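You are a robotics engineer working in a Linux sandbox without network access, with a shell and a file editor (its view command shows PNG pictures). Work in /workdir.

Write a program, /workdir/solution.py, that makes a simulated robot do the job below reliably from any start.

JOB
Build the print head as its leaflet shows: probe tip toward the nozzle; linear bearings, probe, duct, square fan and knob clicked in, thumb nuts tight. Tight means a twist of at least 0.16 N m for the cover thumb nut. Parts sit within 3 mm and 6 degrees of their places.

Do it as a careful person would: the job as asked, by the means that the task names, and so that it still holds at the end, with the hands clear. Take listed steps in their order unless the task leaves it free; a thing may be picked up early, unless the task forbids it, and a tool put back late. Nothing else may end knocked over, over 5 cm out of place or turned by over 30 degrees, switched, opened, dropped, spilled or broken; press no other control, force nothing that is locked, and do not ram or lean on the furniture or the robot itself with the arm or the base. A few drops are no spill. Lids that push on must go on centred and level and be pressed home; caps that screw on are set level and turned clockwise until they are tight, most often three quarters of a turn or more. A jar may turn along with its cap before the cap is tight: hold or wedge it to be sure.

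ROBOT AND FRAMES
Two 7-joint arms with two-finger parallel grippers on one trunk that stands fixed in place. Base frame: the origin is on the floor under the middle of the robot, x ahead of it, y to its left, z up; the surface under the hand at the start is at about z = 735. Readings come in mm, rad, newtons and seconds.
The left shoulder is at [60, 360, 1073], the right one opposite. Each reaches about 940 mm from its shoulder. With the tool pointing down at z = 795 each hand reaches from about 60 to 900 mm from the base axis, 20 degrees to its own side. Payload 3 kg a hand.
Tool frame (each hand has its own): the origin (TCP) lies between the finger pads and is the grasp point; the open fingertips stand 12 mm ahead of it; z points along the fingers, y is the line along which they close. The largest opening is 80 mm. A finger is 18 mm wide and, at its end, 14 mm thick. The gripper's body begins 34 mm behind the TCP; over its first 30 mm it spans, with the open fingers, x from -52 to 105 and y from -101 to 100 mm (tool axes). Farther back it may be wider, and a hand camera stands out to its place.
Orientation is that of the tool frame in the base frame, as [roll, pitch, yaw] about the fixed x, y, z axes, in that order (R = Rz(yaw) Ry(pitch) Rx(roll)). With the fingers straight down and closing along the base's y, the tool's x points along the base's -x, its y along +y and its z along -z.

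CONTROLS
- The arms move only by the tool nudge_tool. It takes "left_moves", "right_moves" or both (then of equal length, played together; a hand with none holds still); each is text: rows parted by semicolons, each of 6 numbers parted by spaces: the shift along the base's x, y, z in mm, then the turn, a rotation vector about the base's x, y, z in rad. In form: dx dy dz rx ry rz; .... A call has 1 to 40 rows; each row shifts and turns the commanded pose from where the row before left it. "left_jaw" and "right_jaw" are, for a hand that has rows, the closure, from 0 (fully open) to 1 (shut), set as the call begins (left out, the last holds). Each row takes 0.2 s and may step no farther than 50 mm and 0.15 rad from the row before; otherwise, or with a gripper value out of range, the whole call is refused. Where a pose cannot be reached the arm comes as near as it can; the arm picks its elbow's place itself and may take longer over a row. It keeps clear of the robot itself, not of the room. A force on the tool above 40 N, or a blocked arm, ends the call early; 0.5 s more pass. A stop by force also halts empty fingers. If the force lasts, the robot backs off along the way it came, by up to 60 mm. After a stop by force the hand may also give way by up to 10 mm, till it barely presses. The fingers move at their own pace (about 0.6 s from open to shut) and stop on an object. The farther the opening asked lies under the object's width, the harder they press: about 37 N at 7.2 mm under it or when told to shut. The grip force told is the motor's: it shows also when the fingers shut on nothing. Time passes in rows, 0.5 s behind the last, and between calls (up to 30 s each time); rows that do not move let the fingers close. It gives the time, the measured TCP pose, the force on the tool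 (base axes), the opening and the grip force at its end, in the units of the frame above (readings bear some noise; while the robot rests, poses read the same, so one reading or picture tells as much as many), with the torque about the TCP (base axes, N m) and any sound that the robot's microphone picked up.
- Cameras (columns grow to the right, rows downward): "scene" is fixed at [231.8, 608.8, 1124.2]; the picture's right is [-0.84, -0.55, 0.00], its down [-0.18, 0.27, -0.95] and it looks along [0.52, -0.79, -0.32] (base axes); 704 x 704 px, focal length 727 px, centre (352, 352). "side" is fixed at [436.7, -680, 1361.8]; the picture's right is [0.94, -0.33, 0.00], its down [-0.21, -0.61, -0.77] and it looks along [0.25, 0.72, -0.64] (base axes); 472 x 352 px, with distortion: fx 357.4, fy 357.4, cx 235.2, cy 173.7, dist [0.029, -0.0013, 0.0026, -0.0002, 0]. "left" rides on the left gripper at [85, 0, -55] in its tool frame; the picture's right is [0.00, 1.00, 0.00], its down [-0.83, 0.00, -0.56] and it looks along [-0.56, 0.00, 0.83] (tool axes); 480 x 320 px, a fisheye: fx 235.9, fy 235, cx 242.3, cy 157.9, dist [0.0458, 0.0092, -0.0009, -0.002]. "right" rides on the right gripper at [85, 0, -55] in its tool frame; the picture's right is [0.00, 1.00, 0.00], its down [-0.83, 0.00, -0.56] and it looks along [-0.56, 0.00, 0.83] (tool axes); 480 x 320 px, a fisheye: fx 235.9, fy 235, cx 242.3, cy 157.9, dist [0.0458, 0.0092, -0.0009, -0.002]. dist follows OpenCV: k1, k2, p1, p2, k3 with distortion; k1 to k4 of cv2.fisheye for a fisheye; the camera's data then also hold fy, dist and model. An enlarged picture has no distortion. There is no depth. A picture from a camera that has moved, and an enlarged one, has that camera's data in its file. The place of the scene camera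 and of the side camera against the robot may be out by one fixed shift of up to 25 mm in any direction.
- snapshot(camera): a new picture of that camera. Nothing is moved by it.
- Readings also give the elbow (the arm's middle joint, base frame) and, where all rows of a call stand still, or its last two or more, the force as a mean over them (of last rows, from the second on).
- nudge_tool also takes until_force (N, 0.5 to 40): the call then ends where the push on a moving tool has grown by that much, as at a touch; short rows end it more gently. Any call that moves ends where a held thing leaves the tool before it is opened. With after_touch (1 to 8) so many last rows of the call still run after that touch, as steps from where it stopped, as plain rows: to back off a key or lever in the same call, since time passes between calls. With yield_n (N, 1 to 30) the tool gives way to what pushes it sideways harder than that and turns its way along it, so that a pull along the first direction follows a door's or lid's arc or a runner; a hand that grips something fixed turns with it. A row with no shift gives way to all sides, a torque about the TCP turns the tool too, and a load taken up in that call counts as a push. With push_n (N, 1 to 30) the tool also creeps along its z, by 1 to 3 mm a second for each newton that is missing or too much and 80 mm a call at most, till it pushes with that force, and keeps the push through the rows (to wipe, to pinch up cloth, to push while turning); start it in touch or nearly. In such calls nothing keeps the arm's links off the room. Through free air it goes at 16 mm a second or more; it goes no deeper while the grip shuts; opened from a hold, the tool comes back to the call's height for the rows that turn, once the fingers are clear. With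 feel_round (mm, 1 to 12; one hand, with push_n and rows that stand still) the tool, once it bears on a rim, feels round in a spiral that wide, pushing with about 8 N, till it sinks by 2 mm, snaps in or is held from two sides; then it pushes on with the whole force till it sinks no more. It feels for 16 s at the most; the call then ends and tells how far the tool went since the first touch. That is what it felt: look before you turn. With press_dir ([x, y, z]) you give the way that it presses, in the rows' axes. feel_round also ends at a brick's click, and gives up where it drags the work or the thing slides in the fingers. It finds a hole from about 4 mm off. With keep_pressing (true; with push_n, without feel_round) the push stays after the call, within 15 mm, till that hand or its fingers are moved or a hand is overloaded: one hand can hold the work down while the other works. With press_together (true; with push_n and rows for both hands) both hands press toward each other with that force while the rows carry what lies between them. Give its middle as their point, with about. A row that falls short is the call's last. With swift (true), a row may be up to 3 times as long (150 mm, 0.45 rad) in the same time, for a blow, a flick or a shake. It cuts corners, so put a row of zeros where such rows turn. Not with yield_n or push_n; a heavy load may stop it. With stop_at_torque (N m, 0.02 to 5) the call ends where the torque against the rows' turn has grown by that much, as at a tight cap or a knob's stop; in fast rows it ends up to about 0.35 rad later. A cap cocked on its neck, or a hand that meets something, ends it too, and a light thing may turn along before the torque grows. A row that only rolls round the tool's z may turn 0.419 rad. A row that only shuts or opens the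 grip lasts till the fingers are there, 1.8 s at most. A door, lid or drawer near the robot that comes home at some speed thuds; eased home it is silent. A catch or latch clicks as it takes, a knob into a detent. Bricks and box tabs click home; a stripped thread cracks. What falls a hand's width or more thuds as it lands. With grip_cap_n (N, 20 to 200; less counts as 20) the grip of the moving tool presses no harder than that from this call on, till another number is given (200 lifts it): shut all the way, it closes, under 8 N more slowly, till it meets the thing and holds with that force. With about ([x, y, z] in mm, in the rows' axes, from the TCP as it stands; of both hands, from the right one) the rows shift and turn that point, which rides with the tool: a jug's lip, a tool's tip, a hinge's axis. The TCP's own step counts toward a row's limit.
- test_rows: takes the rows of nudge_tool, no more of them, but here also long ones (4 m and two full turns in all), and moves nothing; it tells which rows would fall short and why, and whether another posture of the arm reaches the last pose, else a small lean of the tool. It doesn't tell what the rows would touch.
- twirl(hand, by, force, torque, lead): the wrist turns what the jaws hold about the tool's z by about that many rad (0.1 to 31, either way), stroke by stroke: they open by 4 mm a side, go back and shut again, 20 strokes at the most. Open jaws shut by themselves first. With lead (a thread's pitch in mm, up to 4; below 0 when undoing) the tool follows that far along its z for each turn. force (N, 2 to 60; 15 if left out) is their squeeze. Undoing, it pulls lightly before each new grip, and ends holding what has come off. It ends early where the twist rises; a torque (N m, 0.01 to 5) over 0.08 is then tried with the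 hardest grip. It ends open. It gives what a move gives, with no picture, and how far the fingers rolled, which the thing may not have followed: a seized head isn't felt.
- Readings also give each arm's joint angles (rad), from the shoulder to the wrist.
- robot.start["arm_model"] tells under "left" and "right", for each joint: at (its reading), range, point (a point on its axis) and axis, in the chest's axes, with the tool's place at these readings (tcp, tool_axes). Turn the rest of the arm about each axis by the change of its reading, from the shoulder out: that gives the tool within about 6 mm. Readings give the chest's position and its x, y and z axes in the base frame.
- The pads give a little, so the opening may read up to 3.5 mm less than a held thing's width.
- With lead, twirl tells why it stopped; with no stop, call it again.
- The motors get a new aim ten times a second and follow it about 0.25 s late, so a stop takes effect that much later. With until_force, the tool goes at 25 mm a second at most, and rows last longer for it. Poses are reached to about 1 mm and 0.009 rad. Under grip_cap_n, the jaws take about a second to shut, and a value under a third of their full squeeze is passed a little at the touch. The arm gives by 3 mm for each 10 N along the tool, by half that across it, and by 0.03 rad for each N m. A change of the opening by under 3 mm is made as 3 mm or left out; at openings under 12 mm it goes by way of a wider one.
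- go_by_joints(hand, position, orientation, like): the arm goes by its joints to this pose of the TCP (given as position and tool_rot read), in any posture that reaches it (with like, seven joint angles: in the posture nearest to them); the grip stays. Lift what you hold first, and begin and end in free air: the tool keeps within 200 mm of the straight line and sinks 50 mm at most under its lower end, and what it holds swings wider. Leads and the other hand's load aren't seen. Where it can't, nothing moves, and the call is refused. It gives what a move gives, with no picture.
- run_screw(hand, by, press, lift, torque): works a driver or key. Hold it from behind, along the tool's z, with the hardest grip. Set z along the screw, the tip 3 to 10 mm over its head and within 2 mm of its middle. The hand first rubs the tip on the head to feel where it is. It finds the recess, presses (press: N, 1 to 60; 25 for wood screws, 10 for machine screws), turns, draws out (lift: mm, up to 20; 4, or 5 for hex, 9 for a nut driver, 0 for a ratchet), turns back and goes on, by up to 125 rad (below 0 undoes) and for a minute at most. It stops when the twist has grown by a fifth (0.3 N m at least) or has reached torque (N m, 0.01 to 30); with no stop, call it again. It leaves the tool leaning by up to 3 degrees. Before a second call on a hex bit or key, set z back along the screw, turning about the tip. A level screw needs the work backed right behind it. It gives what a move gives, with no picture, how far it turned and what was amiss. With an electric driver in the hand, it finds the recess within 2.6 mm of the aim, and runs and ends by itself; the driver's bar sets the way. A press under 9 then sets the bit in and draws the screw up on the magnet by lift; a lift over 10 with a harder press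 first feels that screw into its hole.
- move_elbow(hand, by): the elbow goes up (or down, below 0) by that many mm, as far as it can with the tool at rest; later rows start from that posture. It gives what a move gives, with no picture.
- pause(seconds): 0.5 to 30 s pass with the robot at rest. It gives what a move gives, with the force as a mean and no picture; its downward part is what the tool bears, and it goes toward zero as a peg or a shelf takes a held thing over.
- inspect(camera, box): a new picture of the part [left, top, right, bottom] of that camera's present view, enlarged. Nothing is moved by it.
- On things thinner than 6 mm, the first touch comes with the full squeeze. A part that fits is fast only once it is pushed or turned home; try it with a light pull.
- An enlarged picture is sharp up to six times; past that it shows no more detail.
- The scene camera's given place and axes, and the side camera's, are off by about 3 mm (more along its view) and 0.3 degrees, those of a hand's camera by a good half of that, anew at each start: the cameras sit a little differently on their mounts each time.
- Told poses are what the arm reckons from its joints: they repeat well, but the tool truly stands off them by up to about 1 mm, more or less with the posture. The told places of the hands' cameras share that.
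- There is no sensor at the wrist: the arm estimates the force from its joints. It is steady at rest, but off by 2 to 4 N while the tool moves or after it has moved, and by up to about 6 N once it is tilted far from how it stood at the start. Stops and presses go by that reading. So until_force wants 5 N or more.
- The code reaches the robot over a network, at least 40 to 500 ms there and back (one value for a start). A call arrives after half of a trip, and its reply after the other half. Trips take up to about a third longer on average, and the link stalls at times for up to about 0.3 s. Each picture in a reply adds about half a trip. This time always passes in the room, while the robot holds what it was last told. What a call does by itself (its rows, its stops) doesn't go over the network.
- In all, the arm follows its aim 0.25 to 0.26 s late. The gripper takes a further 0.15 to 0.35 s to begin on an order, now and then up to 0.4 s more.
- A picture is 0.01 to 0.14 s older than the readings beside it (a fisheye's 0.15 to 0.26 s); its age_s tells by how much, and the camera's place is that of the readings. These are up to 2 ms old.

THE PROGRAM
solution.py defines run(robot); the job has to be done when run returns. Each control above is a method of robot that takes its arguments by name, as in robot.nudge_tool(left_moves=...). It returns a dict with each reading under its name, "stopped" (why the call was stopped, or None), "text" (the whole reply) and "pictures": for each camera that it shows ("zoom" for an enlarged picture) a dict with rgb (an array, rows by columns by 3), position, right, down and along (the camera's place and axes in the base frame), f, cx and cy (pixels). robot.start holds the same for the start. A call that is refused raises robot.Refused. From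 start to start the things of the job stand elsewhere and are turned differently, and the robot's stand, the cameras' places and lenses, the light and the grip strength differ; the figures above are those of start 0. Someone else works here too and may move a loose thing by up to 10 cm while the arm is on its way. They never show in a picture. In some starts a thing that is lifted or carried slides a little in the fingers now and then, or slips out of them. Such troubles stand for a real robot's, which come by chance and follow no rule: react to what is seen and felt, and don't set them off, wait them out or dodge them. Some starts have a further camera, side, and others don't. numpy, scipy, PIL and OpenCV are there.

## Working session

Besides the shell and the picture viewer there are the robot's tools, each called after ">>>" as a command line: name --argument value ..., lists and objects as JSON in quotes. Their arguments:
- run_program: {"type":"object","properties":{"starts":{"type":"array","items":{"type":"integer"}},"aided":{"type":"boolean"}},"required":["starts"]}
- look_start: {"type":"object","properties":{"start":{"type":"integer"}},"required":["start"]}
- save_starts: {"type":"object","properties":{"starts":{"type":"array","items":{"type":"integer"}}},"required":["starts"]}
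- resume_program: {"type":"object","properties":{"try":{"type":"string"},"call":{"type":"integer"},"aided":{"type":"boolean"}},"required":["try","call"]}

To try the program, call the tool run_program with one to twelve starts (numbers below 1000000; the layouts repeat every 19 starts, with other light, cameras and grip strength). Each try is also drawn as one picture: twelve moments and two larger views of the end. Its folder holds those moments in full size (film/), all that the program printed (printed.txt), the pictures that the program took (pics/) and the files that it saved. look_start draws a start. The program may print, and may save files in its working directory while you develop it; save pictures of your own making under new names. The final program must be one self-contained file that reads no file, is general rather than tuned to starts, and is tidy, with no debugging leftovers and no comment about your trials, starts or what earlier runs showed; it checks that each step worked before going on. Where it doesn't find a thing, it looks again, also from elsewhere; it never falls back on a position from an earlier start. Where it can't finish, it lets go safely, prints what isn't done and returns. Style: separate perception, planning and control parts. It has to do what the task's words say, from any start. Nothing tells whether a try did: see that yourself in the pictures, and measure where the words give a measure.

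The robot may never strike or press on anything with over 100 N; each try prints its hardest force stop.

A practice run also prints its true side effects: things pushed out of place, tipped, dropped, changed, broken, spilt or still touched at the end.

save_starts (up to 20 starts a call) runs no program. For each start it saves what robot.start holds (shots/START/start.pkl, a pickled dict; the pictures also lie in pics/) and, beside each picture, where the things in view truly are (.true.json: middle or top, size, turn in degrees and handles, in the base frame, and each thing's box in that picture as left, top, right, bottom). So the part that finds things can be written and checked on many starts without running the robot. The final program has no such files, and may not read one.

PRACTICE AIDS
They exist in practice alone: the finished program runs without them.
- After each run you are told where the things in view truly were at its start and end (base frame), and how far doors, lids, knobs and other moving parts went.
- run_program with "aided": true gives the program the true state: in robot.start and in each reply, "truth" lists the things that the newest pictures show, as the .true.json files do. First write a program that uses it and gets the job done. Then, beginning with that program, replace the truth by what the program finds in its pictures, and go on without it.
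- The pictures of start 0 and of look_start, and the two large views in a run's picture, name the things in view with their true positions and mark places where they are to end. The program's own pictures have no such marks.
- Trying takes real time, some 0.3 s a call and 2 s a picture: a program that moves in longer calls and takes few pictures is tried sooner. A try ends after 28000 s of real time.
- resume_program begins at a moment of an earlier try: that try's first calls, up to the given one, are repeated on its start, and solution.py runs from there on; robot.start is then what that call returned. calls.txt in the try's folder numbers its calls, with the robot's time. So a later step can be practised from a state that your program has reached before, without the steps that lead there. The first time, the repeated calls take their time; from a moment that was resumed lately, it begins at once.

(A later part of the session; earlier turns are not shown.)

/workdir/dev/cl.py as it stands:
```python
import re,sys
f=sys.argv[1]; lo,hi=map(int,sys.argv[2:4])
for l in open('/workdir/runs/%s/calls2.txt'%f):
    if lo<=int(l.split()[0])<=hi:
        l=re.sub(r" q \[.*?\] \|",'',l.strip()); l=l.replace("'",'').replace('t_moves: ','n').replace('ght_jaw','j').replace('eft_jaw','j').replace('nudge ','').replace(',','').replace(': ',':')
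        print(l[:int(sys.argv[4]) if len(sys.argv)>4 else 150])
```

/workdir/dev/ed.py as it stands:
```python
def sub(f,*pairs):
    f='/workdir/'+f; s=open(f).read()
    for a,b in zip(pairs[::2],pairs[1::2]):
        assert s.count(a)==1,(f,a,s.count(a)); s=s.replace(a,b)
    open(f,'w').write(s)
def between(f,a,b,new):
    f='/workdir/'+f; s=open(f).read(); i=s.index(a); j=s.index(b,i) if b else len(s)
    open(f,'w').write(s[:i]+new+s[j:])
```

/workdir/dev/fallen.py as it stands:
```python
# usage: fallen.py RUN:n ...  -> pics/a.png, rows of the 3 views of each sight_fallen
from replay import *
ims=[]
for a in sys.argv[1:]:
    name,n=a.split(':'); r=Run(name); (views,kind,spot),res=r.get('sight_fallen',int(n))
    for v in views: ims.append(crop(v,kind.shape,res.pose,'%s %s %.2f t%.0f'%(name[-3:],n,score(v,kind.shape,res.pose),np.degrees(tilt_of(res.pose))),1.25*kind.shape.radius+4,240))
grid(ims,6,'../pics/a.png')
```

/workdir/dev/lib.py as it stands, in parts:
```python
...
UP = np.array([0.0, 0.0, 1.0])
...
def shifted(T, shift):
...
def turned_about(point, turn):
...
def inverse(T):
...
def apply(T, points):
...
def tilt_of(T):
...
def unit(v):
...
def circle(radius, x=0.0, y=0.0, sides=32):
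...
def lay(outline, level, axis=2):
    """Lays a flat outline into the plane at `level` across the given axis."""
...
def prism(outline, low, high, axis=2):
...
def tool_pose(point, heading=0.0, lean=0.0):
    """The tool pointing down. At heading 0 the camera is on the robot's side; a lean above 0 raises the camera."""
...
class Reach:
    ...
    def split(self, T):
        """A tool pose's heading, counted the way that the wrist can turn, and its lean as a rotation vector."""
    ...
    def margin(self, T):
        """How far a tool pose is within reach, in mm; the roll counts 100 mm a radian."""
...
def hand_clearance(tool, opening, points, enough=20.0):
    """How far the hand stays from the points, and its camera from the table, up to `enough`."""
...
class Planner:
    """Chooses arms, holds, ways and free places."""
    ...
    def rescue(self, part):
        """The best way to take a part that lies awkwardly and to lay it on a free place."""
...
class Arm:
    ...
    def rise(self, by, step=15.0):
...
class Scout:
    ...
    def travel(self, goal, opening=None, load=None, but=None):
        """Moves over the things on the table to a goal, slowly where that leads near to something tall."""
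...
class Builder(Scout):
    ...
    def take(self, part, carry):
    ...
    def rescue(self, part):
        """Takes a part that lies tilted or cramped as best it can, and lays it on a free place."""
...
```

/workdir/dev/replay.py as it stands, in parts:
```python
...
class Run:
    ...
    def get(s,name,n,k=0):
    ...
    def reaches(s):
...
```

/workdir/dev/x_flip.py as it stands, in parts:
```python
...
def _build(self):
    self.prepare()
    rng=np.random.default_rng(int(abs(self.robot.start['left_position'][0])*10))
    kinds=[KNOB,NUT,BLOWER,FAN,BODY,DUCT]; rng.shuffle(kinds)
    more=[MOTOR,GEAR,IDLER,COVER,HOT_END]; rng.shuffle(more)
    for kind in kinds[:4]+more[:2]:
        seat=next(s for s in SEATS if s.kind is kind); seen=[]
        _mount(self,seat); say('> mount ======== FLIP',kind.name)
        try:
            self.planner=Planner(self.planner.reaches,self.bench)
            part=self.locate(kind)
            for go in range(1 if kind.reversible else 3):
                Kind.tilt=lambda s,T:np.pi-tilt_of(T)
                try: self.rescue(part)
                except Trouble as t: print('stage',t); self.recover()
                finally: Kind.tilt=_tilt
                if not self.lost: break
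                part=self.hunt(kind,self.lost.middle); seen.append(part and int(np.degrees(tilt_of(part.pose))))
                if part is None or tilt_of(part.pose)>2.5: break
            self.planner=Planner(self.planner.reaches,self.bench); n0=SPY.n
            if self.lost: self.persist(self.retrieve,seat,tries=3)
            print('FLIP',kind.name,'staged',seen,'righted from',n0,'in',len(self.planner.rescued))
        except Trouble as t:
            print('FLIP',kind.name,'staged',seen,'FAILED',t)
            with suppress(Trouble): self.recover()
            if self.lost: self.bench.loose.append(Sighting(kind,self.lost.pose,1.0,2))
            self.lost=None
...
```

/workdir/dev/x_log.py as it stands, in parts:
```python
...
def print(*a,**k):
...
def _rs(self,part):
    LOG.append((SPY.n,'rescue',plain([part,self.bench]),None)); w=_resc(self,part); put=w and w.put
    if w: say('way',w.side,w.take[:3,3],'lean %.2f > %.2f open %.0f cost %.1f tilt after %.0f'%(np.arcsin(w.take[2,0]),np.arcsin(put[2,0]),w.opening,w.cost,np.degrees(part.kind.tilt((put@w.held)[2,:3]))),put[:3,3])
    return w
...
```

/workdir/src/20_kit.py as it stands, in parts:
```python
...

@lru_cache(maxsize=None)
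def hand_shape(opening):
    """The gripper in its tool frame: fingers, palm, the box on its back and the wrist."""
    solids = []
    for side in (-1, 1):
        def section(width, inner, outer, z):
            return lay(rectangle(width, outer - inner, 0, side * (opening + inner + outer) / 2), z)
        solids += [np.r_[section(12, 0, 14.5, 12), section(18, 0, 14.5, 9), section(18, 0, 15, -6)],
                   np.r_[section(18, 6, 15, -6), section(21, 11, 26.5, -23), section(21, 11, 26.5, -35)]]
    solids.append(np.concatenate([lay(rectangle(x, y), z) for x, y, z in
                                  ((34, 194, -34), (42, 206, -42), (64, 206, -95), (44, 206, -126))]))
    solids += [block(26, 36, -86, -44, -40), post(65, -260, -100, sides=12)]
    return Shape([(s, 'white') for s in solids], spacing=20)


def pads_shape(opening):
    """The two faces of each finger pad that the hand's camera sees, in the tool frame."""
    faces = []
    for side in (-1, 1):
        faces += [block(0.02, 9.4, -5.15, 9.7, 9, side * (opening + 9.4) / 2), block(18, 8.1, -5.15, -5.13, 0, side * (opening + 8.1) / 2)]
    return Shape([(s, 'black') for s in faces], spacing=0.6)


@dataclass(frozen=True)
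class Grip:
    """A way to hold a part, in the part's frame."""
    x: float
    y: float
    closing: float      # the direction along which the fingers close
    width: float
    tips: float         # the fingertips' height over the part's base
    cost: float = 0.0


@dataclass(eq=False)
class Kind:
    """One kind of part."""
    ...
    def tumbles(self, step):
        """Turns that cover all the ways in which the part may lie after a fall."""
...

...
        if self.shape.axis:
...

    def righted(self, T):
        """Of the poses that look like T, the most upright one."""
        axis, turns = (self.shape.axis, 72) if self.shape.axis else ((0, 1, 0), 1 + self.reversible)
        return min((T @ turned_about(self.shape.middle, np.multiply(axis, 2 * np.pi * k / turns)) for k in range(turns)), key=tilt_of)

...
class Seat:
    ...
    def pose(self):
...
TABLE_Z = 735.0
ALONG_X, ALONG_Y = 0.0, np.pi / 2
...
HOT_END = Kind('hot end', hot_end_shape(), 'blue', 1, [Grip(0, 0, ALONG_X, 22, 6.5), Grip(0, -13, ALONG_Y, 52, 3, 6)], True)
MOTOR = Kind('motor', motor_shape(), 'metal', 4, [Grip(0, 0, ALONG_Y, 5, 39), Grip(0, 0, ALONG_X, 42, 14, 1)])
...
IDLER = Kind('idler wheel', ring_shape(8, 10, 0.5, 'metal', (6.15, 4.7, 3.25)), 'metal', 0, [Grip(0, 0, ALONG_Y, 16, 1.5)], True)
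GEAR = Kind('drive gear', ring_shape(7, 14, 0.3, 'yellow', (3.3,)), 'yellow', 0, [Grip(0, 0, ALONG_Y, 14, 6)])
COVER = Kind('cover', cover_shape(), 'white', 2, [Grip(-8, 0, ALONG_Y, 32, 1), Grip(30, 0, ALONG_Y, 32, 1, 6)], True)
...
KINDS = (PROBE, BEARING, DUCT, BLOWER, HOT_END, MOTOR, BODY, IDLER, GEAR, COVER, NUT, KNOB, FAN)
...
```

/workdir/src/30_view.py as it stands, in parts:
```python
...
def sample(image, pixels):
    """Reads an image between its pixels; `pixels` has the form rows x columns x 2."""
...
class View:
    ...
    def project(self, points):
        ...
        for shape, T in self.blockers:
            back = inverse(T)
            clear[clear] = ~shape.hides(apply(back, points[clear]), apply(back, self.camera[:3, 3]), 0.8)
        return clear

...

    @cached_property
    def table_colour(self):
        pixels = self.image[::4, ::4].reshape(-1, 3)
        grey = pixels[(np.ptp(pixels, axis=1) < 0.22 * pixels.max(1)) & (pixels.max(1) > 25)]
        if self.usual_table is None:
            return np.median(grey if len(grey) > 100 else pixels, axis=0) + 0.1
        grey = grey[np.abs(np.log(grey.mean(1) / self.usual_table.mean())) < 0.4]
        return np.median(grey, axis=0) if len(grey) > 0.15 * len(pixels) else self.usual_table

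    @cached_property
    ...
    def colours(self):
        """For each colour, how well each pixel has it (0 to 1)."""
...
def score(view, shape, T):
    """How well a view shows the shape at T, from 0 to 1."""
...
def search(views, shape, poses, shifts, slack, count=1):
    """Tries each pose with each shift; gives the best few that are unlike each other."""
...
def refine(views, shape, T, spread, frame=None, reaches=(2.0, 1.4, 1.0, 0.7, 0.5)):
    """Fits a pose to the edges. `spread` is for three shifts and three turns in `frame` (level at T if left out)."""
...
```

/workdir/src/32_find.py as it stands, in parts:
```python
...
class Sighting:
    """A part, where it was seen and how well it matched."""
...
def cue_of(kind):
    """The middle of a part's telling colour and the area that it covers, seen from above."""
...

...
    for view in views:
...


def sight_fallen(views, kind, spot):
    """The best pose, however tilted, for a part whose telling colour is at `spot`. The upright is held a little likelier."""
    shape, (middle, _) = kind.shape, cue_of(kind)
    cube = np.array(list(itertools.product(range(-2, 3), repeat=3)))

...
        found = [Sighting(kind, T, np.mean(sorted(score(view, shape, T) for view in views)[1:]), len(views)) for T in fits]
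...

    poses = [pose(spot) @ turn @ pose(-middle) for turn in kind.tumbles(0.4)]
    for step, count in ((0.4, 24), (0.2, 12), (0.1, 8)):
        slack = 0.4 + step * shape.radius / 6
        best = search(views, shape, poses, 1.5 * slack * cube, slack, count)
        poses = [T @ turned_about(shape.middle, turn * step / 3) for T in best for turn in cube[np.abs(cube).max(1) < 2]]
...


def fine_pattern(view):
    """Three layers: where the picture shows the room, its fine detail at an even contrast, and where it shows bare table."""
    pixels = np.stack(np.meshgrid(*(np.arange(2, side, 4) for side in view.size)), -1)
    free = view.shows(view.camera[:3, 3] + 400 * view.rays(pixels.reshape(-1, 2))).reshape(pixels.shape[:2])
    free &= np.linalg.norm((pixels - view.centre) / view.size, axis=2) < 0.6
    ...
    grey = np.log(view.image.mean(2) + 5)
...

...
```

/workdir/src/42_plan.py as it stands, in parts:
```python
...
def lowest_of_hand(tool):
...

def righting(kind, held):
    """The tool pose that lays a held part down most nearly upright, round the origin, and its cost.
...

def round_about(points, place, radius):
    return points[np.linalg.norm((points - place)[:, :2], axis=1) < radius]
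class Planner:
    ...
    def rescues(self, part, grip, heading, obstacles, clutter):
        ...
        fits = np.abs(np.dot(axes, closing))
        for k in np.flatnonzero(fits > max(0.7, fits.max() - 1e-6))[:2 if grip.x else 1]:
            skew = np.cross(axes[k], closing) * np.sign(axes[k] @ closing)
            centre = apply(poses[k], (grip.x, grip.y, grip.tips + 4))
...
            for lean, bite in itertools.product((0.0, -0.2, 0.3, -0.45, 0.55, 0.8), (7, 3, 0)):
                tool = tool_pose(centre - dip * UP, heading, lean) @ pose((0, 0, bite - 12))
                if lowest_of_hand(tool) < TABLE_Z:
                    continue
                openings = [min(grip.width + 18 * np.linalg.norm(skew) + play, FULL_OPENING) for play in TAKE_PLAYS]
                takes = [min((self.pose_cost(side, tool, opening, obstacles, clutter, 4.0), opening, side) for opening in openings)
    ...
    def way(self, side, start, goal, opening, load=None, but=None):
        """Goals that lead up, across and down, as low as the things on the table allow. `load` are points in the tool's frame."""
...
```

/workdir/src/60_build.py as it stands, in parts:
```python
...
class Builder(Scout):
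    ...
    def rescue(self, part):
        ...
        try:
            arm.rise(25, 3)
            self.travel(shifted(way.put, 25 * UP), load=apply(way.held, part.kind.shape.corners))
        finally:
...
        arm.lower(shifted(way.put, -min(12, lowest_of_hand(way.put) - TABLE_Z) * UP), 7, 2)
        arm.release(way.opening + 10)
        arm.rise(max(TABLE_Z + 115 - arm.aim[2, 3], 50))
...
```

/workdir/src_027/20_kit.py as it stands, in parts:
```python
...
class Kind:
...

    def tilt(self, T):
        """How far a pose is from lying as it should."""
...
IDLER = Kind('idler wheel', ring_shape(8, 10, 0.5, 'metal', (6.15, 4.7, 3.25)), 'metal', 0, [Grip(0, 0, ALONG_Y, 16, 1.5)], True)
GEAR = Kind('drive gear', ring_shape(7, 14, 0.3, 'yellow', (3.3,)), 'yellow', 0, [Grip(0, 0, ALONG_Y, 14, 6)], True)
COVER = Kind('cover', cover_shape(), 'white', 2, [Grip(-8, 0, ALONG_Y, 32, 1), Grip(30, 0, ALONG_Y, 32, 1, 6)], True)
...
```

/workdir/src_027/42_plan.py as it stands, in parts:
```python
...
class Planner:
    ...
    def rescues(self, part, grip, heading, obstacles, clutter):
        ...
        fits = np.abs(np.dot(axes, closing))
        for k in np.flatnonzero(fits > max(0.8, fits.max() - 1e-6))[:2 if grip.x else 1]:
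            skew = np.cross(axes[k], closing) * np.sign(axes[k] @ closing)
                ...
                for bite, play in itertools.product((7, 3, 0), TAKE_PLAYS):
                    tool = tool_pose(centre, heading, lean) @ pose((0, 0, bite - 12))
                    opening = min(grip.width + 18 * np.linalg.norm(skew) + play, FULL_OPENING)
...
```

View /workdir/pics/a.png

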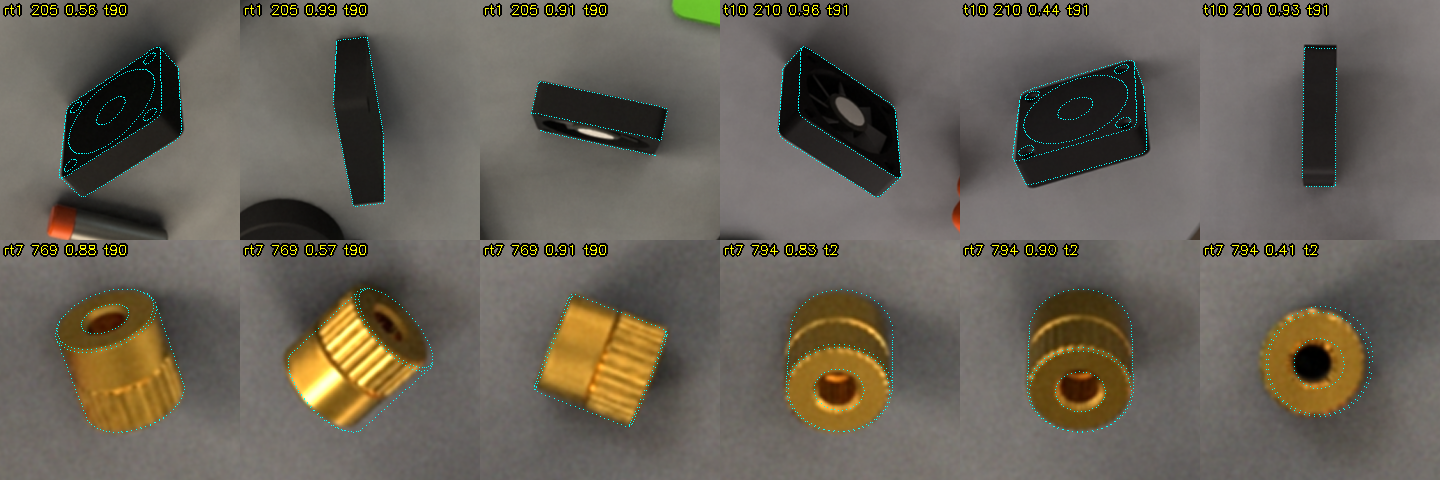

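```bash
cd /workdir/dev && python3 - <<'E'
from ed import *
between('src/32_find.py','def sight_fallen','def fine_pattern','''def top_shows(views, kind, T):
    """From -1 to 1, whether the views bear out which side is the top: a fan has a light hub there, and the gear its teeth."""
    votes, weights = [0.0], [0.1]
    for view in views:
        facing = unit(apply(inverse(T), view.camera[:3, 3]) - kind.shape.middle)
        if kind.cue == 'black':
            hub = lay(circle(3, sides=8), kind.shape.high[2] * (facing[2] > 0))
            votes.append(np.sign(facing[2]) * (1 - 2 * view.mean_at(view.colours['black'], apply(T, hub))))
            weights.append(abs(facing[2]))
        elif kind is GEAR:
            ring = circle(7, sides=120)
            halves = [prism(ring[ring @ unit(facing[:2]) > 4], low, low + 2) for low in (9.5, 2.5)]
            upper, lower = (view.mean_at(view.relief, apply(T, half)) for half in halves)
            votes.append((upper - lower) / (upper + lower + 0.1))
            weights.append(1 - facing[2] ** 2)
    return np.average(votes, weights=weights)


def sight_fallen(views, kind, spot):
    """The best pose, however tilted, for a part whose telling colour is at `spot`. The upright is held a little likelier."""
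    shape, (middle, _) = kind.shape, cue_of(kind)
    cube = np.array(list(itertools.product(range(-2, 3), repeat=3)))

    def best_of(poses):
        fits = [kind.righted(refine(views, shape, T, (2, 2, 2, 0.1, 0.1, 0.1), pose(apply(T, shape.middle)))) for T in poses]
        found = [Sighting(kind, T, np.mean(sorted(score(view, shape, T) for view in views)[1:]), len(views)) for T in fits]
        return max(found, key=lambda part: part.score + 0.05 * part.pose[2, 2] + 0.3 * top_shows(views, kind, part.pose))

    poses = [pose(spot) @ turn @ pose(-middle) for turn in kind.tumbles(0.4)]
    for step, count in ((0.4, 24), (0.2, 12), (0.1, 8)):
        slack = 0.4 + step * shape.radius / 6
        best = search(views, shape, poses, 1.5 * slack * cube, slack, count)
        poses = [T @ turned_about(shape.middle, turn * step / 3) for T in best for turn in cube[np.abs(cube).max(1) < 2]]
    T = best_of(best).pose
    overturned = [T @ turned_about(shape.middle, np.pi * axis) for axis in unit(lay(circle(1, sides=120)[:60], 0))]
    return best_of([T] + search(views, shape, overturned, 1.5 * slack * cube, slack, 3))


''')
sub('src/30_view.py',"    @cached_property\n    def table_colour(self):","""    def mean_at(self, layer, points):
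        return float(sample(layer, self.project(points)[None]).mean())

    @cached_property
    def table_colour(self):""")
sub('src/20_kit.py',"[Grip(0, 0, ALONG_Y, 14, 6)], True)","[Grip(0, 0, ALONG_Y, 14, 6)])")
between('src/42_plan.py','def righting','def round_about','''@lru_cache(maxsize=None)
def topplings(kind):
    """Directions all round a part, and the tilt at which it comes to rest when it is let go with each of them upward."""
    k = np.arange(2000)
    z = 1 - (k + 0.5) / 1000
    ups = np.c_[np.sqrt(1 - z ** 2) * np.cos(2.39996 * k), np.sqrt(1 - z ** 2) * np.sin(2.39996 * k), z]
    hulls = [ConvexHull(points) for points, _ in kind.shape.solids]
    weight_at = np.average([hull.points.mean(0) for hull in hulls], axis=0, weights=[hull.volume for hull in hulls])
    heights = ((weight_at - kind.shape.corners) @ ups.T).max(0)
    near = cKDTree(ups).query(ups, 9)[1]
    rests = near[k, heights[near].argmin(1)]
    for _ in range(7):
        rests = rests[rests]
    return ups, np.array([kind.tilt(up) for up in ups[rests]])


def righting(kind, held):
    """The tool pose that lays a held part down most nearly upright, round the origin, and its cost.

    An overturned part takes two goes, of which the first has to get it onto its side.
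    """
    ups, tilts = topplings(kind)
    options = []
    for lean in np.arange(-0.6, 1.6, 0.05):
        tool = tool_pose((0, 0, 0), 0.0, lean)
        corners, up = apply(tool @ held, kind.shape.corners), (tool @ held)[2, :3]
        tool = shifted(tool, -np.append(corners.mean(0)[:2], corners[:, 2].min()))
        drop = max(0.0, 1 - lowest_of_hand(tool))
        at_rest = tilts[ups @ up > np.cos(0.2)].mean()
        options.append((kind.tilt(up) + 3 * at_rest + 0.3 * abs(lean) + (drop / 8) ** 2, shifted(tool, drop * UP)))
    return min(options, key=lambda option: option[0])[::-1]


''')
between('src/20_kit.py','    def tilt(self, T):','    def righted','''    def tilt(self, up):
        """How far the part is from lying as it should, with this direction of its own upward."""
        if self.shape.axis:
            return np.arcsin(min(abs(up @ self.shape.axis), 1))
        return np.arccos(np.clip(abs(up[2]) if self.reversible else up[2], -1, 1))

''')
sub('src/42_plan.py',"fits > max(0.8,","fits > max(0.7,",
"""            centre = apply(poses[k], (grip.x, grip.y, grip.tips + 4))
""","""            centre = apply(poses[k], (grip.x, grip.y, grip.tips + 4))
            dip = grip.width / 2 * abs(axes[k][2])
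""","tool_pose(centre, heading, lean) @ pose((0, 0, bite - 12))","tool_pose(centre - dip * UP, heading, lean) @ pose((0, 0, bite - 12))")
sub('src/60_build.py',"""        arm.rise(25, 3)
        self.travel(shifted(way.put, 25 * UP), load=apply(way.held, part.kind.shape.corners))
        self.lost = Sighting(part.kind, way.put @ way.held)
""","""        try:
            arm.rise(25, 3)
            self.travel(shifted(way.put, 25 * UP), load=apply(way.held, part.kind.shape.corners))
        finally:
            self.lost = Sighting(part.kind, arm.tool @ way.held)
""")
sub('dev/x_log.py',"part.kind.tilt(put@w.held)","part.kind.tilt((put@w.held)[2,:3])")
E
cd .. && grep -n "\.tilt(" src/*.py; dev/build.sh dev/x_log.py && cd dev && cat > t27.py <<'E'
from replay import *
for a in sys.argv[1:]:
    name,ns=a.split(':'); r=Run(name)
    for n in ns.split(','):
        (views,kind,spot),res=r.get('sight_fallen',int(n)); t=time.time()
        new=sight_fallen(views,kind,spot)
        print(name,n,kind.name,'old %.2f t%.0f top %.2f'%(res.score,np.degrees(tilt_of(res.pose)),top_shows(views,kind,res.pose)),'new %.2f t%.0f top %.2f'%(new.score,np.degrees(tilt_of(new.pose)),top_shows(views,kind,new.pose)),'%.0fs'%(time.time()-t),flush=True)
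E
(python3 t27.py 029_start7:385,416,440,468,755,769,794 029_start3:535,553 > /tmp/a.txt &  python3 t27.py 029_start1:205,232,489,505,530,598 029_start10:210,265 027_start12:205 > /tmp/b.txt; wait; cat /tmp/a.txt /tmp/b.txt)
```

```text
src/42_plan.py:92:    return ups, np.array([kind.tilt(up) for up in ups[rests]])
src/42_plan.py:108:        options.append((kind.tilt(up) + 3 * at_rest + 0.3 * abs(lean) + (drop / 8) ** 2, shifted(tool, drop * UP)))
029_start7 385 blower old 0.76 t89 top -0.87 new 0.80 t89 top 0.74 18s
029_start7 416 blower old 0.99 t179 top 0.96 new 0.99 t179 top 0.96 18s
029_start7 440 blower old 0.91 t90 top 0.89 new 0.90 t90 top 0.89 18s
029_start7 468 blower old 0.69 t180 top -0.96 new 0.80 t0 top 0.96 17s
029_start7 755 drive gear old 0.86 t88 top 0.41 new 0.84 t87 top 0.42 7s
029_start7 769 drive gear old 0.90 t90 top -0.36 new 0.89 t90 top 0.36 7s
029_start7 794 drive gear old 0.87 t2 top 0.39 new 0.87 t2 top 0.39 7s
029_start3 535 square fan old 0.86 t180 top -0.96 new 0.85 t0 top 0.96 9s
029_start3 553 square fan old 0.81 t0 top 0.96 new 0.81 t0 top 0.96 9s
029_start1 205 square fan old 0.95 t90 top -0.87 new 0.93 t90 top 0.87 10s
029_start1 232 square fan old 0.87 t0 top 0.96 new 0.86 t0 top 0.96 10s
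029_start1 489 drive gear old 0.76 t87 top 0.27 new 0.70 t90 top 0.32 7s
029_start1 505 drive gear old 0.85 t89 top 0.29 new 0.86 t89 top 0.29 7s
029_start1 530 drive gear old 0.66 t87 top -0.26 new 0.63 t93 top 0.25 7s
029_start1 598 drive gear old 0.66 t89 top -0.32 new 0.67 t91 top 0.32 7s
029_start10 210 square fan old 0.95 t91 top -0.88 new 0.91 t89 top 0.88 10s
029_start10 265 square fan old 1.00 t90 top 0.90 new 1.00 t90 top 0.90 9s
027_start12 205 blower old 0.71 t177 top -0.96 new 0.86 t0 top 0.96 21s
```

```bash
cd /workdir/dev && cat > t28.py <<'E'
from replay import *
for a in sys.argv[1:]:
    name,ns=a.split(':'); r=Run(name)
    for n in ns.split(','):
        (part,bench),_=r.get('rescue',int(n)); t=time.time()
        w=Planner(r.reaches(),bench).rescue(part)
        if w is None: print(name,n,part.kind.name,None); continue
        up=(w.put@w.held)[2,:3]; ups,tilts=topplings(part.kind)
        drop=apply(w.put@w.held,part.kind.shape.corners)[:,2].min()-TABLE_Z
        print(name[4:],n,part.kind.name,'t%.0f'%np.degrees(tilt_of(part.pose)),'lean %.2f > %.2f open %.0f cost %.1f after %.0f rest %.0f drop %.0f'%(np.arcsin(w.take[2,0]),np.arcsin(w.put[2,0]),w.opening,w.cost,np.degrees(part.kind.tilt(up)),np.degrees(tilts[ups@up>np.cos(0.2)].mean()),drop),up,'%.0fs'%(time.time()-t),flush=True)
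E
(python3 t28.py 029_start7:334,360,440,769 029_start3:94,162,345,481 > /tmp/a.txt 2>&1 &  python3 t28.py 029_start1:205,434,505 029_start10:109 027_start54:652 027_start56:540 026_start12:167 > /tmp/b.txt 2>&1; wait; cat /tmp/a.txt /tmp/b.txt | cut -c1-200); python3 - <<'E'
from common import *
for k in KINDS:
    u,t=topplings(k); h=np.histogram(np.degrees(t),[0,10,30,70,110,150,181])[0]; print(k.name,h)
E
```

```text
start7 334 blower t179 lean -0.20 > 1.20 open 61 cost 8.3 after 100 rest 97 drop 3 [ 0.    0.99 -0.17] 1s
start7 360 blower t179 lean -0.45 > 1.15 open 61 cost 8.0 after 89 rest 88 drop 1 [-0.    1.    0.02] 1s
start7 440 blower t90 lean 0.80 > -0.50 open 64 cost 1.8 after 15 rest 2 drop 0 [-0.    0.26  0.96] 1s
start7 769 drive gear t90 lean -0.20 > 0.90 open 29 cost 2.6 after 27 rest 2 drop 0 [ 0.45 -0.    0.89] 1s
Traceback (most recent call last):
  File "/workdir/dev/t28.py", line 5, in <module>
    (part,bench),_=r.get('rescue',int(n)); t=time.time()
                   ~~~~~^^^^^^^^^^^^^^^^^
  File "/workdir/dev/replay.py", line 26, in get
    e=s.find(name,n,n)[k]; return s.un(e[2]),s.un(e[3])
      ~~~~~~~~~~~~~~~~^^^
IndexError: list index out of range
start1 205 square fan t90 lean -0.45 > 0.85 open 55 cost 0.9 after 16 rest 2 drop 0 [-0.    0.27  0.96] 1s
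start1 434 extruder body t100 lean -0.45 > 1.05 open 54 cost 1.7 after 14 rest 2 drop 0 [ 0.24 -0.    0.97] 1s
start1 505 drive gear t89 lean 0.00 > 0.95 open 29 cost 2.3 after 34 rest 2 drop 4 [ 0.57 -0.    0.82] 1s
start10 109 extruder body t139 lean 0.00 > 1.55 open 57 cost 8.6 after 84 rest 41 drop 0 [-1.   -0.02  0.1 ] 0s
start54 652 knob t175 lean 0.30 > -0.55 open 39 cost 15.4 after 135 rest 178 drop 0 [-0.7   0.   -0.71] 1s
start56 540 thumb nut t178 lean 0.80 > -0.55 open 29 cost 9.4 after 105 rest 90 drop 0 [-0.97  0.   -0.25] 2s
start12 167 duct t89 lean -0.20 > 0.90 open 54 cost 1.4 after 26 rest 2 drop 1 [0.   0.43 0.9 ] 1s
probe [1944    0    0   56    0    0]
bearing [1738    0    0  262    0    0]
duct [ 287    0  259 1004   52  398]
blower [681   0   0 615   0 704]
hot end [1047    0   41  912    0    0]
motor [462   0 166 743 629   0]
extruder body [710   0  61 476 491 262]
idler wheel [1023    0    0  977    0    0]
drive gear [ 299    0    0 1402    0  299]
cover [1175    0  316  509    0    0]
thumb nut [269   0 468 709   0 554]
knob [665   0   0 556   0 779]
square fan [675   0  29 600   0 696]
```

```bash
cd /workdir/dev && python3 - <<'E'
from ed import *
sub('src/42_plan.py',"at_rest = tilts[ups @ up > np.cos(0.2)].mean()","at_rest = tilts[ups @ up > np.cos(0.2)]","3 * at_rest +","2 * np.mean(at_rest ** 2) +")
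E
cd ..; dev/build.sh dev/x_log.py; cd dev; grep -h "> rescue knob\|> rescue duct\|> rescue ext\|> rescue motor" ../runs/029_start3/log.txt | tr '\n' ' '; grep -h -A1 "> rescue knob" ../runs/029_start*/log.txt | grep way; python3 t28.py 027_start54:652,677 027_start56:540 029_start3:162,345,481 029_start7:334 2>&1 | cut -c1-200
```

```text
68 > rescue knob 110 > rescue knob 137 > rescue extruder body 162 > rescue extruder body 178 > rescue extruder body 212 > rescue extruder body 230 > rescue extruder body 247 > rescue extruder body 249 > rescue duct 279 > rescue duct 303 > rescue duct 345 > rescue duct 372 > rescue duct 398 > rescue duct 425 > rescue duct 453 > rescue duct 481 > rescue duct 598 > rescue motor 624 > rescue motor 655 > rescue motor 706 > rescue motor 423 way right [ 660.2 -126.5  750.8] lean -0.45 > 1.05 open 38 cost 12.4 tilt after 94 [ 651.2 -124.3  760.1]
467 way left [ 644.8 -114.3  751.1] lean -0.45 > 1.05 open 38 cost 13.0 tilt after 94 [361.7  50.8 760.1]
68 way left [ 398.  -118.5  750.8] lean -0.45 > 1.05 open 32 cost 10.5 tilt after 94 [426.6 132.4 760.1]
110 way left [440.4 138.1 750.5] lean -0.45 > 1.05 open 39 cost 9.4 tilt after 88 [399.  133.3 760.1]
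199 way right [ 479.1 -147.   750.8] lean -0.45 > 1.05 open 38 cost 10.7 tilt after 94 [356.   14.9 760.1]
243 way right [358.3  23.7 750.5] lean -0.45 > 1.05 open 39 cost 10.5 tilt after 94 [357.   32.2 760.1]
start54 652 knob t175 lean 0.30 > -0.55 open 39 cost 25.4 after 135 rest 178 drop 0 [-0.7   0.   -0.71] 1s
start54 677 knob t173 lean -0.45 > 1.00 open 38 cost 9.2 after 90 rest 90 drop 4 [-1. -0. -0.] 1s
start56 540 thumb nut t178 lean 0.80 > -0.55 open 29 cost 9.6 after 105 rest 90 drop 0 [-0.97  0.   -0.25] 2s
029_start3 162 extruder body None
start3 345 duct t168 lean 0.80 > -0.60 open 31 cost 3.7 after 112 rest 31 drop 0 [ 0.93  0.   -0.37] 1s
start3 481 duct t90 lean -0.20 > 0.90 open 31 cost 0.9 after 27 rest 2 drop 0 [-0.46  0.    0.89] 1s
start7 334 blower t179 lean -0.20 > 1.25 open 61 cost 8.5 after 97 rest 88 drop 7 [ 0.    0.99 -0.12] 1s
```

```bash
cd /workdir/dev && python3 - <<'E'
from replay import *
r=Run('029_start3'); (part,bench),_=r.get('rescue',162); P=Planner(r.reaches(),bench)
print(part.pose, apply(part.pose,part.kind.shape.corners)[:,2].min())
own = apply(part.pose, np.r_[part.kind.shape.corners, part.kind.shape.face_points])
for grip in part.kind.grips:
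  ax=part.pose[:3,1]; c=apply(part.pose,(grip.x,0,5))
  for h in np.arange(24)*np.pi/12:
    cl=tool_pose((0,0,0),h)[:3,1]
    if abs(cl@ax)>0.7:
        for bite in (7,3,0):
            tool=tool_pose(c-19*abs(ax[2])*UP,h,0)@pose((0,0,bite-12))
            print(grip.x,round(h,2),round(abs(cl@ax),2),bite,lowest_of_hand(tool)-TABLE_Z,hand_clearance(tool,64,own),[round(q.margin(tool)) for q in P.reaches.values()])
E
```

```text
[[  0.22  -0.74   0.64 654.96]
 [ -0.97  -0.17   0.14 218.49]
 [  0.    -0.65  -0.76 751.11]
 [  0.     0.     0.     1.  ]] 733.6073354297786
24 1.57 0.74 7 -7.0170624544864495 10.27702074239346 [12, -35]
24 1.57 0.74 3 -3.0170624544864495 10.41058555099653 [12, -34]
24 1.57 0.74 0 -0.017062454486449496 10.41058555099653 [12, -34]
24 1.83 0.76 7 -7.0170624544864495 10.27702074239346 [-14, -35]
24 1.83 0.76 3 -3.0170624544864495 13.616439819366747 [-14, -34]
24 1.83 0.76 0 -0.017062454486449496 13.616439819366747 [-14, -34]
24 2.09 0.72 7 -7.0170624544864495 8.733153679559564 [-40, -35]
24 2.09 0.72 3 -3.0170624544864495 8.733153679559564 [-40, -34]
24 2.09 0.72 0 -0.017062454486449496 8.733153679559564 [-40, -34]
24 4.71 0.74 7 -7.0170624544864495 10.27702074239346 [156, -36]
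24 4.71 0.74 3 -3.0170624544864495 10.41058555099653 [157, -36]
24 4.71 0.74 0 -0.017062454486449496 10.41058555099653 [157, -36]
24 4.97 0.76 7 -7.0170624544864495 10.27702074239346 [156, -35]
24 4.97 0.76 3 -3.0170624544864495 13.616439819366747 [157, -34]
24 4.97 0.76 0 -0.017062454486449496 13.616439819366747 [157, -34]
24 5.24 0.72 7 -7.0170624544864495 8.733153679559678 [156, -35]
24 5.24 0.72 3 -3.0170624544864495 8.733153679559678 [157, -34]
24 5.24 0.72 0 -0.017062454486449496 8.733153679559678 [157, -34]
-30 1.57 0.74 7 -7.206589481849164 10.283283702566905 [20, -63]
-30 1.57 0.74 3 -3.2065894818491643 11.334932568336626 [20, -62]
-30 1.57 0.74 0 -0.20658948184916426 11.334932568336626 [20, -62]
-30 1.83 0.76 7 -7.206589481849164 10.330654816066271 [-6, -63]
-30 1.83 0.76 3 -3.2065894818491643 13.78813069853527 [-6, -62]
-30 1.83 0.76 0 -0.20658948184916426 13.78813069853527 [-6, -62]
-30 2.09 0.72 7 -7.206589481849164 9.18785172256571 [-32, -63]
-30 2.09 0.72 3 -3.2065894818491643 9.18785172256571 [-32, -62]
-30 2.09 0.72 0 -0.20658948184916426 9.18785172256571 [-32, -62]
-30 4.71 0.74 7 -7.206589481849164 10.283283702566905 [179, -63]
-30 4.71 0.74 3 -3.2065894818491643 11.334932568336626 [180, -62]
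-30 4.71 0.74 0 -0.20658948184916426 11.334932568336626 [180, -62]
-30 4.97 0.76 7 -7.206589481849164 10.330654816066271 [179, -63]
-30 4.97 0.76 3 -3.2065894818491643 13.788130698535383 [180, -62]
-30 4.97 0.76 0 -0.20658948184916426 13.788130698535383 [180, -62]
-30 5.24 0.72 7 -7.206589481849164 9.18785172256571 [179, -63]
-30 5.24 0.72 3 -3.2065894818491643 9.18785172256571 [180, -62]
-30 5.24 0.72 0 -0.20658948184916426 9.18785172256571 [180, -62]
```

```bash
cd /workdir/dev && python3 - <<'E'
from ed import *
sub('src/42_plan.py',"""                if lowest_of_hand(tool) < TABLE_Z:
                    continue
""","""                if lowest_of_hand(tool) < TABLE_Z - (1 if bite else 4):
                    continue
                tool = shifted(tool, max(0.0, TABLE_Z + 0.5 - lowest_of_hand(tool)) * UP)
""")
sub('dev/x_flip.py',"Kind.tilt=lambda s,T:np.pi-tilt_of(T)","Kind.tilt=lambda s,up:np.pi-np.arccos(np.clip(up[2],-1,1)); topplings.cache_clear()","finally: Kind.tilt=_tilt","finally: Kind.tilt=_tilt; topplings.cache_clear()",
"more=[MOTOR,GEAR,IDLER,COVER,HOT_END]","more=[GEAR,IDLER]","kinds[:4]+more[:2]","kinds[:5]+more[:1]")
E
cd ..; dev/build.sh dev/x_log.py dev/x_flip.py; cd dev; python3 t28.py 027_start54:652,677 029_start3:162 2>&1 | cut -c1-200
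```

```text
start54 652 knob t175 lean -0.45 > 1.15 open 39 cost 12.6 after 92 rest 90 drop 15 [-1.    0.   -0.04] 1s
start54 677 knob t173 lean -0.45 > 1.00 open 38 cost 8.5 after 90 rest 90 drop 5 [-1. -0. -0.] 1s
start3 162 extruder body t139 lean -0.20 > 1.55 open 56 cost 6.7 after 75 rest 2 drop 0 [-0.97 -0.01  0.26] 0s
```

>>> run_program --starts '[4,8,11]'

```text
start 4: the program ran to its end; ended at 2612 s after 848 calls; force stops 0; side effects: none; picture: runs/030_start4/film.png
truly, at the start (base frame, mm): head carriage middle [484.0, -4.0, 767.0], turned -93.0 degrees; extruder motor middle [507.0, 171.0, 763.0], turned 69.0 degrees; extruder body middle [516.0, 261.0, 744.0], turned 164.0 degrees; drive gear middle [561.0, 123.0, 742.0], turned 178.0 degrees; idler wheel middle [354.0, 19.0, 740.0], turned 5.0 degrees; extruder cover middle [378.0, 221.0, 738.0], turned -46.0 degrees; hot end middle [622.0, -9.0, 743.0], turned 104.0 degrees; round blower middle [583.0, -195.0, 742.0], turned 97.0 degrees; cover thumb nut middle [607.0, 188.0, 741.0], turned 125.0 degrees; cover thumb nut middle [603.0, 77.0, 741.0], turned 120.0 degrees; feed knob middle [362.0, -314.0, 740.0], turned 47.0 degrees; square fan middle [504.0, -288.0, 740.0], turned 157.0 degrees; air duct middle [444.0, -146.0, 746.0], turned -62.0 degrees; bed probe middle [341.0, -84.0, 741.0], turned -109.0 degrees; linear bearing middle [298.0, -254.0, 742.0], turned -5.0 degrees; linear bearing middle [303.0, 30.0, 742.0], turned -54.0 degrees
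truly, at the end (base frame, mm): head carriage middle [484.0, -4.0, 767.0], turned -93.0 degrees; extruder motor middle [507.0, 171.0, 763.0], turned 69.0 degrees; extruder body middle [465.0, 259.0, 744.0], turned 50.0 degrees; drive gear middle [374.0, 115.0, 742.0], turned 63.0 degrees; idler wheel middle [354.0, 19.0, 740.0], turned 5.0 degrees; extruder cover middle [378.0, 221.0, 738.0], turned -46.0 degrees; hot end middle [622.0, -9.0, 743.0], turned 104.0 degrees; round blower middle [587.0, -155.0, 742.0], turned -41.0 degrees; cover thumb nut middle [607.0, 188.0, 741.0], turned 125.0 degrees; cover thumb nut middle [603.0, 77.0, 741.0], turned 120.0 degrees; feed knob middle [440.0, -221.0, 740.0], turned -113.0 degrees; square fan middle [533.0, -254.0, 740.0], turned 107.0 degrees; air duct middle [485.0, -154.0, 746.0], turned 48.0 degrees; bed probe middle [341.0, -84.0, 741.0], turned -109.0 degrees; linear bearing middle [298.0, -254.0, 742.0], turned -5.0 degrees; linear bearing middle [303.0, 30.0, 742.0], turned -54.0 degrees
170 FLIP blower staged [178] righted from 91 in 2
263 FLIP knob staged [175] righted from 195 in 2
386 FLIP duct staged [90, 168] righted from 314 in 2
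493 Trying again: the extruder body does not lie upright yet
522 Trying again: the right hand fell short
604 FLIP extruder body staged [178] FAILED the extruder body does not lie upright yet
711 FLIP square fan staged [90, 178] righted from 666 in 1
846 FLIP drive gear staged [90, 5, 90] righted from 800 in 1
848 Not mounted: probe, bearing, bearing, duct, blower, hot end, motor, extruder body, idler wheel, drive gear, cover, thumb nut, thumb nut, knob, square fan
real 2583 cpu 647

start 8: the program ran to its end; ended at 2109 s after 755 calls; force stops 0; side effects: none; picture: runs/030_start8/film.png
truly, at the start (base frame, mm): head carriage middle [492.0, 32.0, 767.0], turned 6.0 degrees; extruder motor middle [667.0, 165.0, 763.0], turned -27.0 degrees; extruder body middle [530.0, 231.0, 744.0], turned -141.0 degrees; drive gear middle [377.0, 263.0, 742.0], turned 9.0 degrees; idler wheel middle [411.0, 171.0, 740.0], turned 147.0 degrees; extruder cover middle [332.0, -5.0, 738.0], turned -38.0 degrees; hot end middle [575.0, -181.0, 743.0], turned -165.0 degrees; round blower middle [550.0, -296.0, 742.0], turned 45.0 degrees; cover thumb nut middle [448.0, 268.0, 741.0], turned 119.0 degrees; cover thumb nut middle [382.0, -79.0, 741.0], turned 166.0 degrees; feed knob middle [298.0, -215.0, 740.0], turned -56.0 degrees; square fan middle [389.0, -324.0, 740.0], turned -143.0 degrees; air duct middle [476.0, -186.0, 746.0], turned -88.0 degrees; bed probe middle [285.0, -154.0, 741.0], turned 125.0 degrees; linear bearing middle [676.0, -121.0, 742.0], turned 143.0 degrees; linear bearing middle [474.0, -346.0, 742.0], turned 147.0 degrees
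truly, at the end (base frame, mm): 
206 FLIP square fan staged [90, 179] righted from 125 in 2
272 FLIP knob staged [175] righted from 230 in 1
385 FLIP thumb nut staged [1, 90, 2] righted from 369 in 0
466 Trying again: the right hand stopped in row 16 (right hand): the held thing left the tool; the commanded pose is now the measured one
523 Trying again: the left hand stopped in row 18 (left hand): the held thing left the tool; the commanded pose is now the measured one
562 FLIP duct staged [89, 167] righted from 445 in 4
610 stage the fingers cannot get at the extruder body
646 Trying again: the fingers cannot get at the extruder body
664 Trying again: the fingers cannot get at the extruder body
682 FLIP extruder body staged [138, 90, 89] FAILED the fingers cannot get at the extruder body
753 FLIP idler wheel staged [89] righted from 708 in 1
755 Not mounted: probe, bearing, bearing, duct, blower, hot end, motor, extruder body, idler wheel, drive gear, cover, thumb nut, thumb nut, knob, square fan
real 2148 cpu 550

start 11: the program ran to its end; ended at 1949 s after 708 calls; force stops 0; side effects: none; picture: runs/030_start11/film.png
truly, at the start (base frame, mm): head carriage middle [605.0, 83.0, 767.0], turned -1.0 degrees; extruder motor middle [451.0, 347.0, 763.0], turned -152.0 degrees; extruder body middle [559.0, 268.0, 744.0], turned -100.0 degrees; drive gear middle [376.0, 311.0, 742.0], turned -165.0 degrees; idler wheel middle [653.0, 258.0, 740.0], turned -170.0 degrees; extruder cover middle [461.0, 268.0, 738.0], turned 172.0 degrees; hot end middle [511.0, -93.0, 743.0], turned 179.0 degrees; round blower middle [370.0, 110.0, 742.0], turned -166.0 degrees; cover thumb nut middle [444.0, 117.0, 741.0], turned 26.0 degrees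; cover thumb nut middle [361.0, 195.0, 741.0], turned 147.0 degrees; feed knob middle [418.0, 205.0, 740.0], turned 37.0 degrees; square fan middle [443.0, -197.0, 740.0], turned 5.0 degrees; air duct middle [494.0, 3.0, 746.0], turned -98.0 degrees; bed probe middle [434.0, 47.0, 741.0], turned 31.0 degrees; linear bearing middle [339.0, 265.0, 742.0], turned -164.0 degrees; linear bearing middle [369.0, 11.0, 742.0], turned -121.0 degrees
truly, at the end (base frame, mm): head carriage middle [605.0, 83.0, 767.0], turned -1.0 degrees; extruder motor middle [451.0, 347.0, 763.0], turned -152.0 degrees; extruder body middle [484.0, 162.0, 744.0], turned 52.0 degrees; drive gear middle [376.0, 311.0, 742.0], turned -165.0 degrees; idler wheel middle [493.0, 65.0, 740.0], turned 3.0 degrees; extruder cover middle [461.0, 268.0, 738.0], turned 172.0 degrees; hot end middle [511.0, -93.0, 743.0], turned 179.0 degrees; round blower middle [396.0, 122.0, 742.0], turned -70.0 degrees; cover thumb nut middle [581.0, -56.0, 741.0], turned -155.0 degrees; cover thumb nut middle [361.0, 195.0, 741.0], turned 147.0 degrees; feed knob middle [418.0, 205.0, 740.0], turned 37.0 degrees; square fan middle [462.0, -206.0, 740.0], turned 23.0 degrees; air duct middle [476.0, -47.0, 746.0], turned -116.0 degrees; bed probe middle [434.0, 47.0, 741.0], turned 31.0 degrees; linear bearing middle [339.0, 265.0, 742.0], turned -164.0 degrees; linear bearing middle [369.0, 11.0, 742.0], turned -121.0 degrees
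159 FLIP thumb nut staged [2, 89, 1] righted from 145 in 0
261 FLIP duct staged [90, 169] righted from 218 in 1
386 FLIP blower staged [89, 177] righted from 309 in 2
480 FLIP extruder body staged [99, 179] righted from 439 in 1
612 FLIP square fan staged [89, 179] righted from 541 in 2
706 FLIP idler wheel staged [89] righted from 638 in 2
708 Not mounted: probe, bearing, bearing, duct, blower, hot end, motor, extruder body, idler wheel, drive gear, cover, thumb nut, thumb nut, knob, square fan
real 2031 cpu 526
```

```bash
cd /workdir; f(){ echo "--- $1"; awk -v a=$2 -v b=$3 '$1>=a && $1<=b' runs/$1/log.txt | grep "sight_fallen\|way \|!!\|lower 7" | cut -c1-150; }; f 030_start4 405 604; cd dev; python3 cl.py 030_start4 514 524 170; grep -n "def tool_pose" -A5 ../src/*.py
```

```text
--- 030_start4
417 sight_fallen extruder body 0.90 [436.3 265.3 743.6] tilt 179
433 sight_fallen extruder body 0.90 [436.3 265.7 744.6] tilt 179
433 way left [445.1 290.3 752.7] lean -0.45 > 1.55 open 54 cost 3.1 tilt after 65 [468.5 275.8 804.6]
439 lower 7 True [-0.8  0.7  6.3] []
458 sight_fallen extruder body 0.89 [441.2 267.3 733.4] tilt 180
458 way left [413.3 245.9 748.9] lean -0.45 > 1.55 open 55 cost 4.5 tilt after 65 [471.7 279.  809.7]
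465 lower 7 True [ 1.   1.  16.1] []
483 sight_fallen extruder body 0.94 [455.1 279.1 746. ] tilt 139
483 way left [429.8 258.9 748.5] lean -0.20 > 1.55 open 57 cost 6.5 tilt after 73 [355.1 119.  815.6]
490 lower 7 True [ 0.9  0.7 13.6] []
493 !! Trying again: the extruder body does not lie upright yet
511 sight_fallen extruder body 0.90 [354.9 121.5 732.7] tilt 179
511 way right [365.   87.8 748.9] lean -0.45 > 1.55 open 45 cost 5.0 tilt after 65 [425.1 270.1 809.4]
522 !! Trying again: the right hand fell short
543 sight_fallen extruder body 0.93 [410.1 259.4 744. ] tilt 179
543 way left [435.3 252.3 752.2] lean -0.45 > 1.55 open 52 cost 2.9 tilt after 65 [468.6 275.9 804.5]
549 lower 7 True [ 1.1 -1.6  6.6] []
568 sight_fallen extruder body 0.87 [456.1 269.7 732.7] tilt 179
568 way left [431.5 244.4 748.9] lean -0.45 > 1.55 open 44 cost 4.7 tilt after 66 [472.2 279.4 809.5]
575 lower 7 True [ 0.3  0.7 12.7] []
594 sight_fallen extruder body 0.94 [439.6 255.9 744.5] tilt 180
594 way left [415.6 234.3 752.7] lean -0.45 > 1.55 open 53 cost 2.4 tilt after 65 [466.1 273.4 810. ]
601 lower 7 True [ 2.1 -1.  10.8] []
604 !! FLIP extruder body staged [178] FAILED the extruder body does not lie upright yet
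514 t1592 move_ r {hand:right by:300} [350.2 -569.6 1042.7] F [0.2 1.3 4.2] Mz -0.04 w 79.7 0.0 right hand out of reach approached as far as the arm can:row 1
515 t1596 r {j:0.44 n18} [363.7 87.0 850.1] F [0.7 0.6 2.4] Mz 0.05 w 44.8 0.0
516 t1604 r {l_force:8 n35} [365.7 87.8 750.7] F [-0.2 0.0 5.2] Mz 0.06 w 44.8 0.5 stopped in row 35 (right hand)
517 t1606 r {j:1.0 n1} [365.1 87.6 750.7] F [0.6 1.9 2.2] Mz 0.01 w 37.3 26.2
518 t1608 r {n9} [365.2 87.0 775.7] F [0.6 0.1 1.2] Mz 0.03 w 37.3 26.8
519 t1613 r {n23} [422.9 261.6 848.0] F [-1.0 1.6 2.1] Mz -0.1 w 37.3 27.0 right hand out of reach approached as far as the arm can:row 22 (row 22:the arm would meet the 
520 t1614 r {n1} [422.8 261.7 848.0] F [-0.9 1.5 2.2] Mz -0.1 w 37.3 26.8
521 t1616 r {n1} [422.8 261.6 847.9] F [-0.9 1.6 2.3] Mz -0.12 w 37.3 27.7 right hand out of reach approached as far as the arm can:row 1 (row 1:the arm would meet the ro
522 t1616 r {n1} [422.8 261.6 847.9] F [-0.9 1.6 2.2] Mz -0.11 w 37.3 27.1
523 t1618 r {j:0.46 n1} [422.8 261.8 848.9] F [-0.5 -1.0 0.7] Mz 0.2 w 43.3 0.1
524 t1619 r {n1} [422.9 261.6 855.1] F [1.0 0.2 1.6] Mz -0.06 w 43.3 0.0
../src/40_reach.py:14:def tool_pose(point, heading=0.0, lean=0.0):
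../src/40_reach.py-15-    """The tool pointing down. At heading 0 the camera is on the robot's side; a lean above 0 raises the camera."""
../src/40_reach.py-16-    return pose(point, (0, 0, heading)) @ pose(turn=DOWN) @ pose(turn=(0, lean, 0))
../src/40_reach.py-17-
../src/40_reach.py-18-
../src/40_reach.py-19-class Reach:
```

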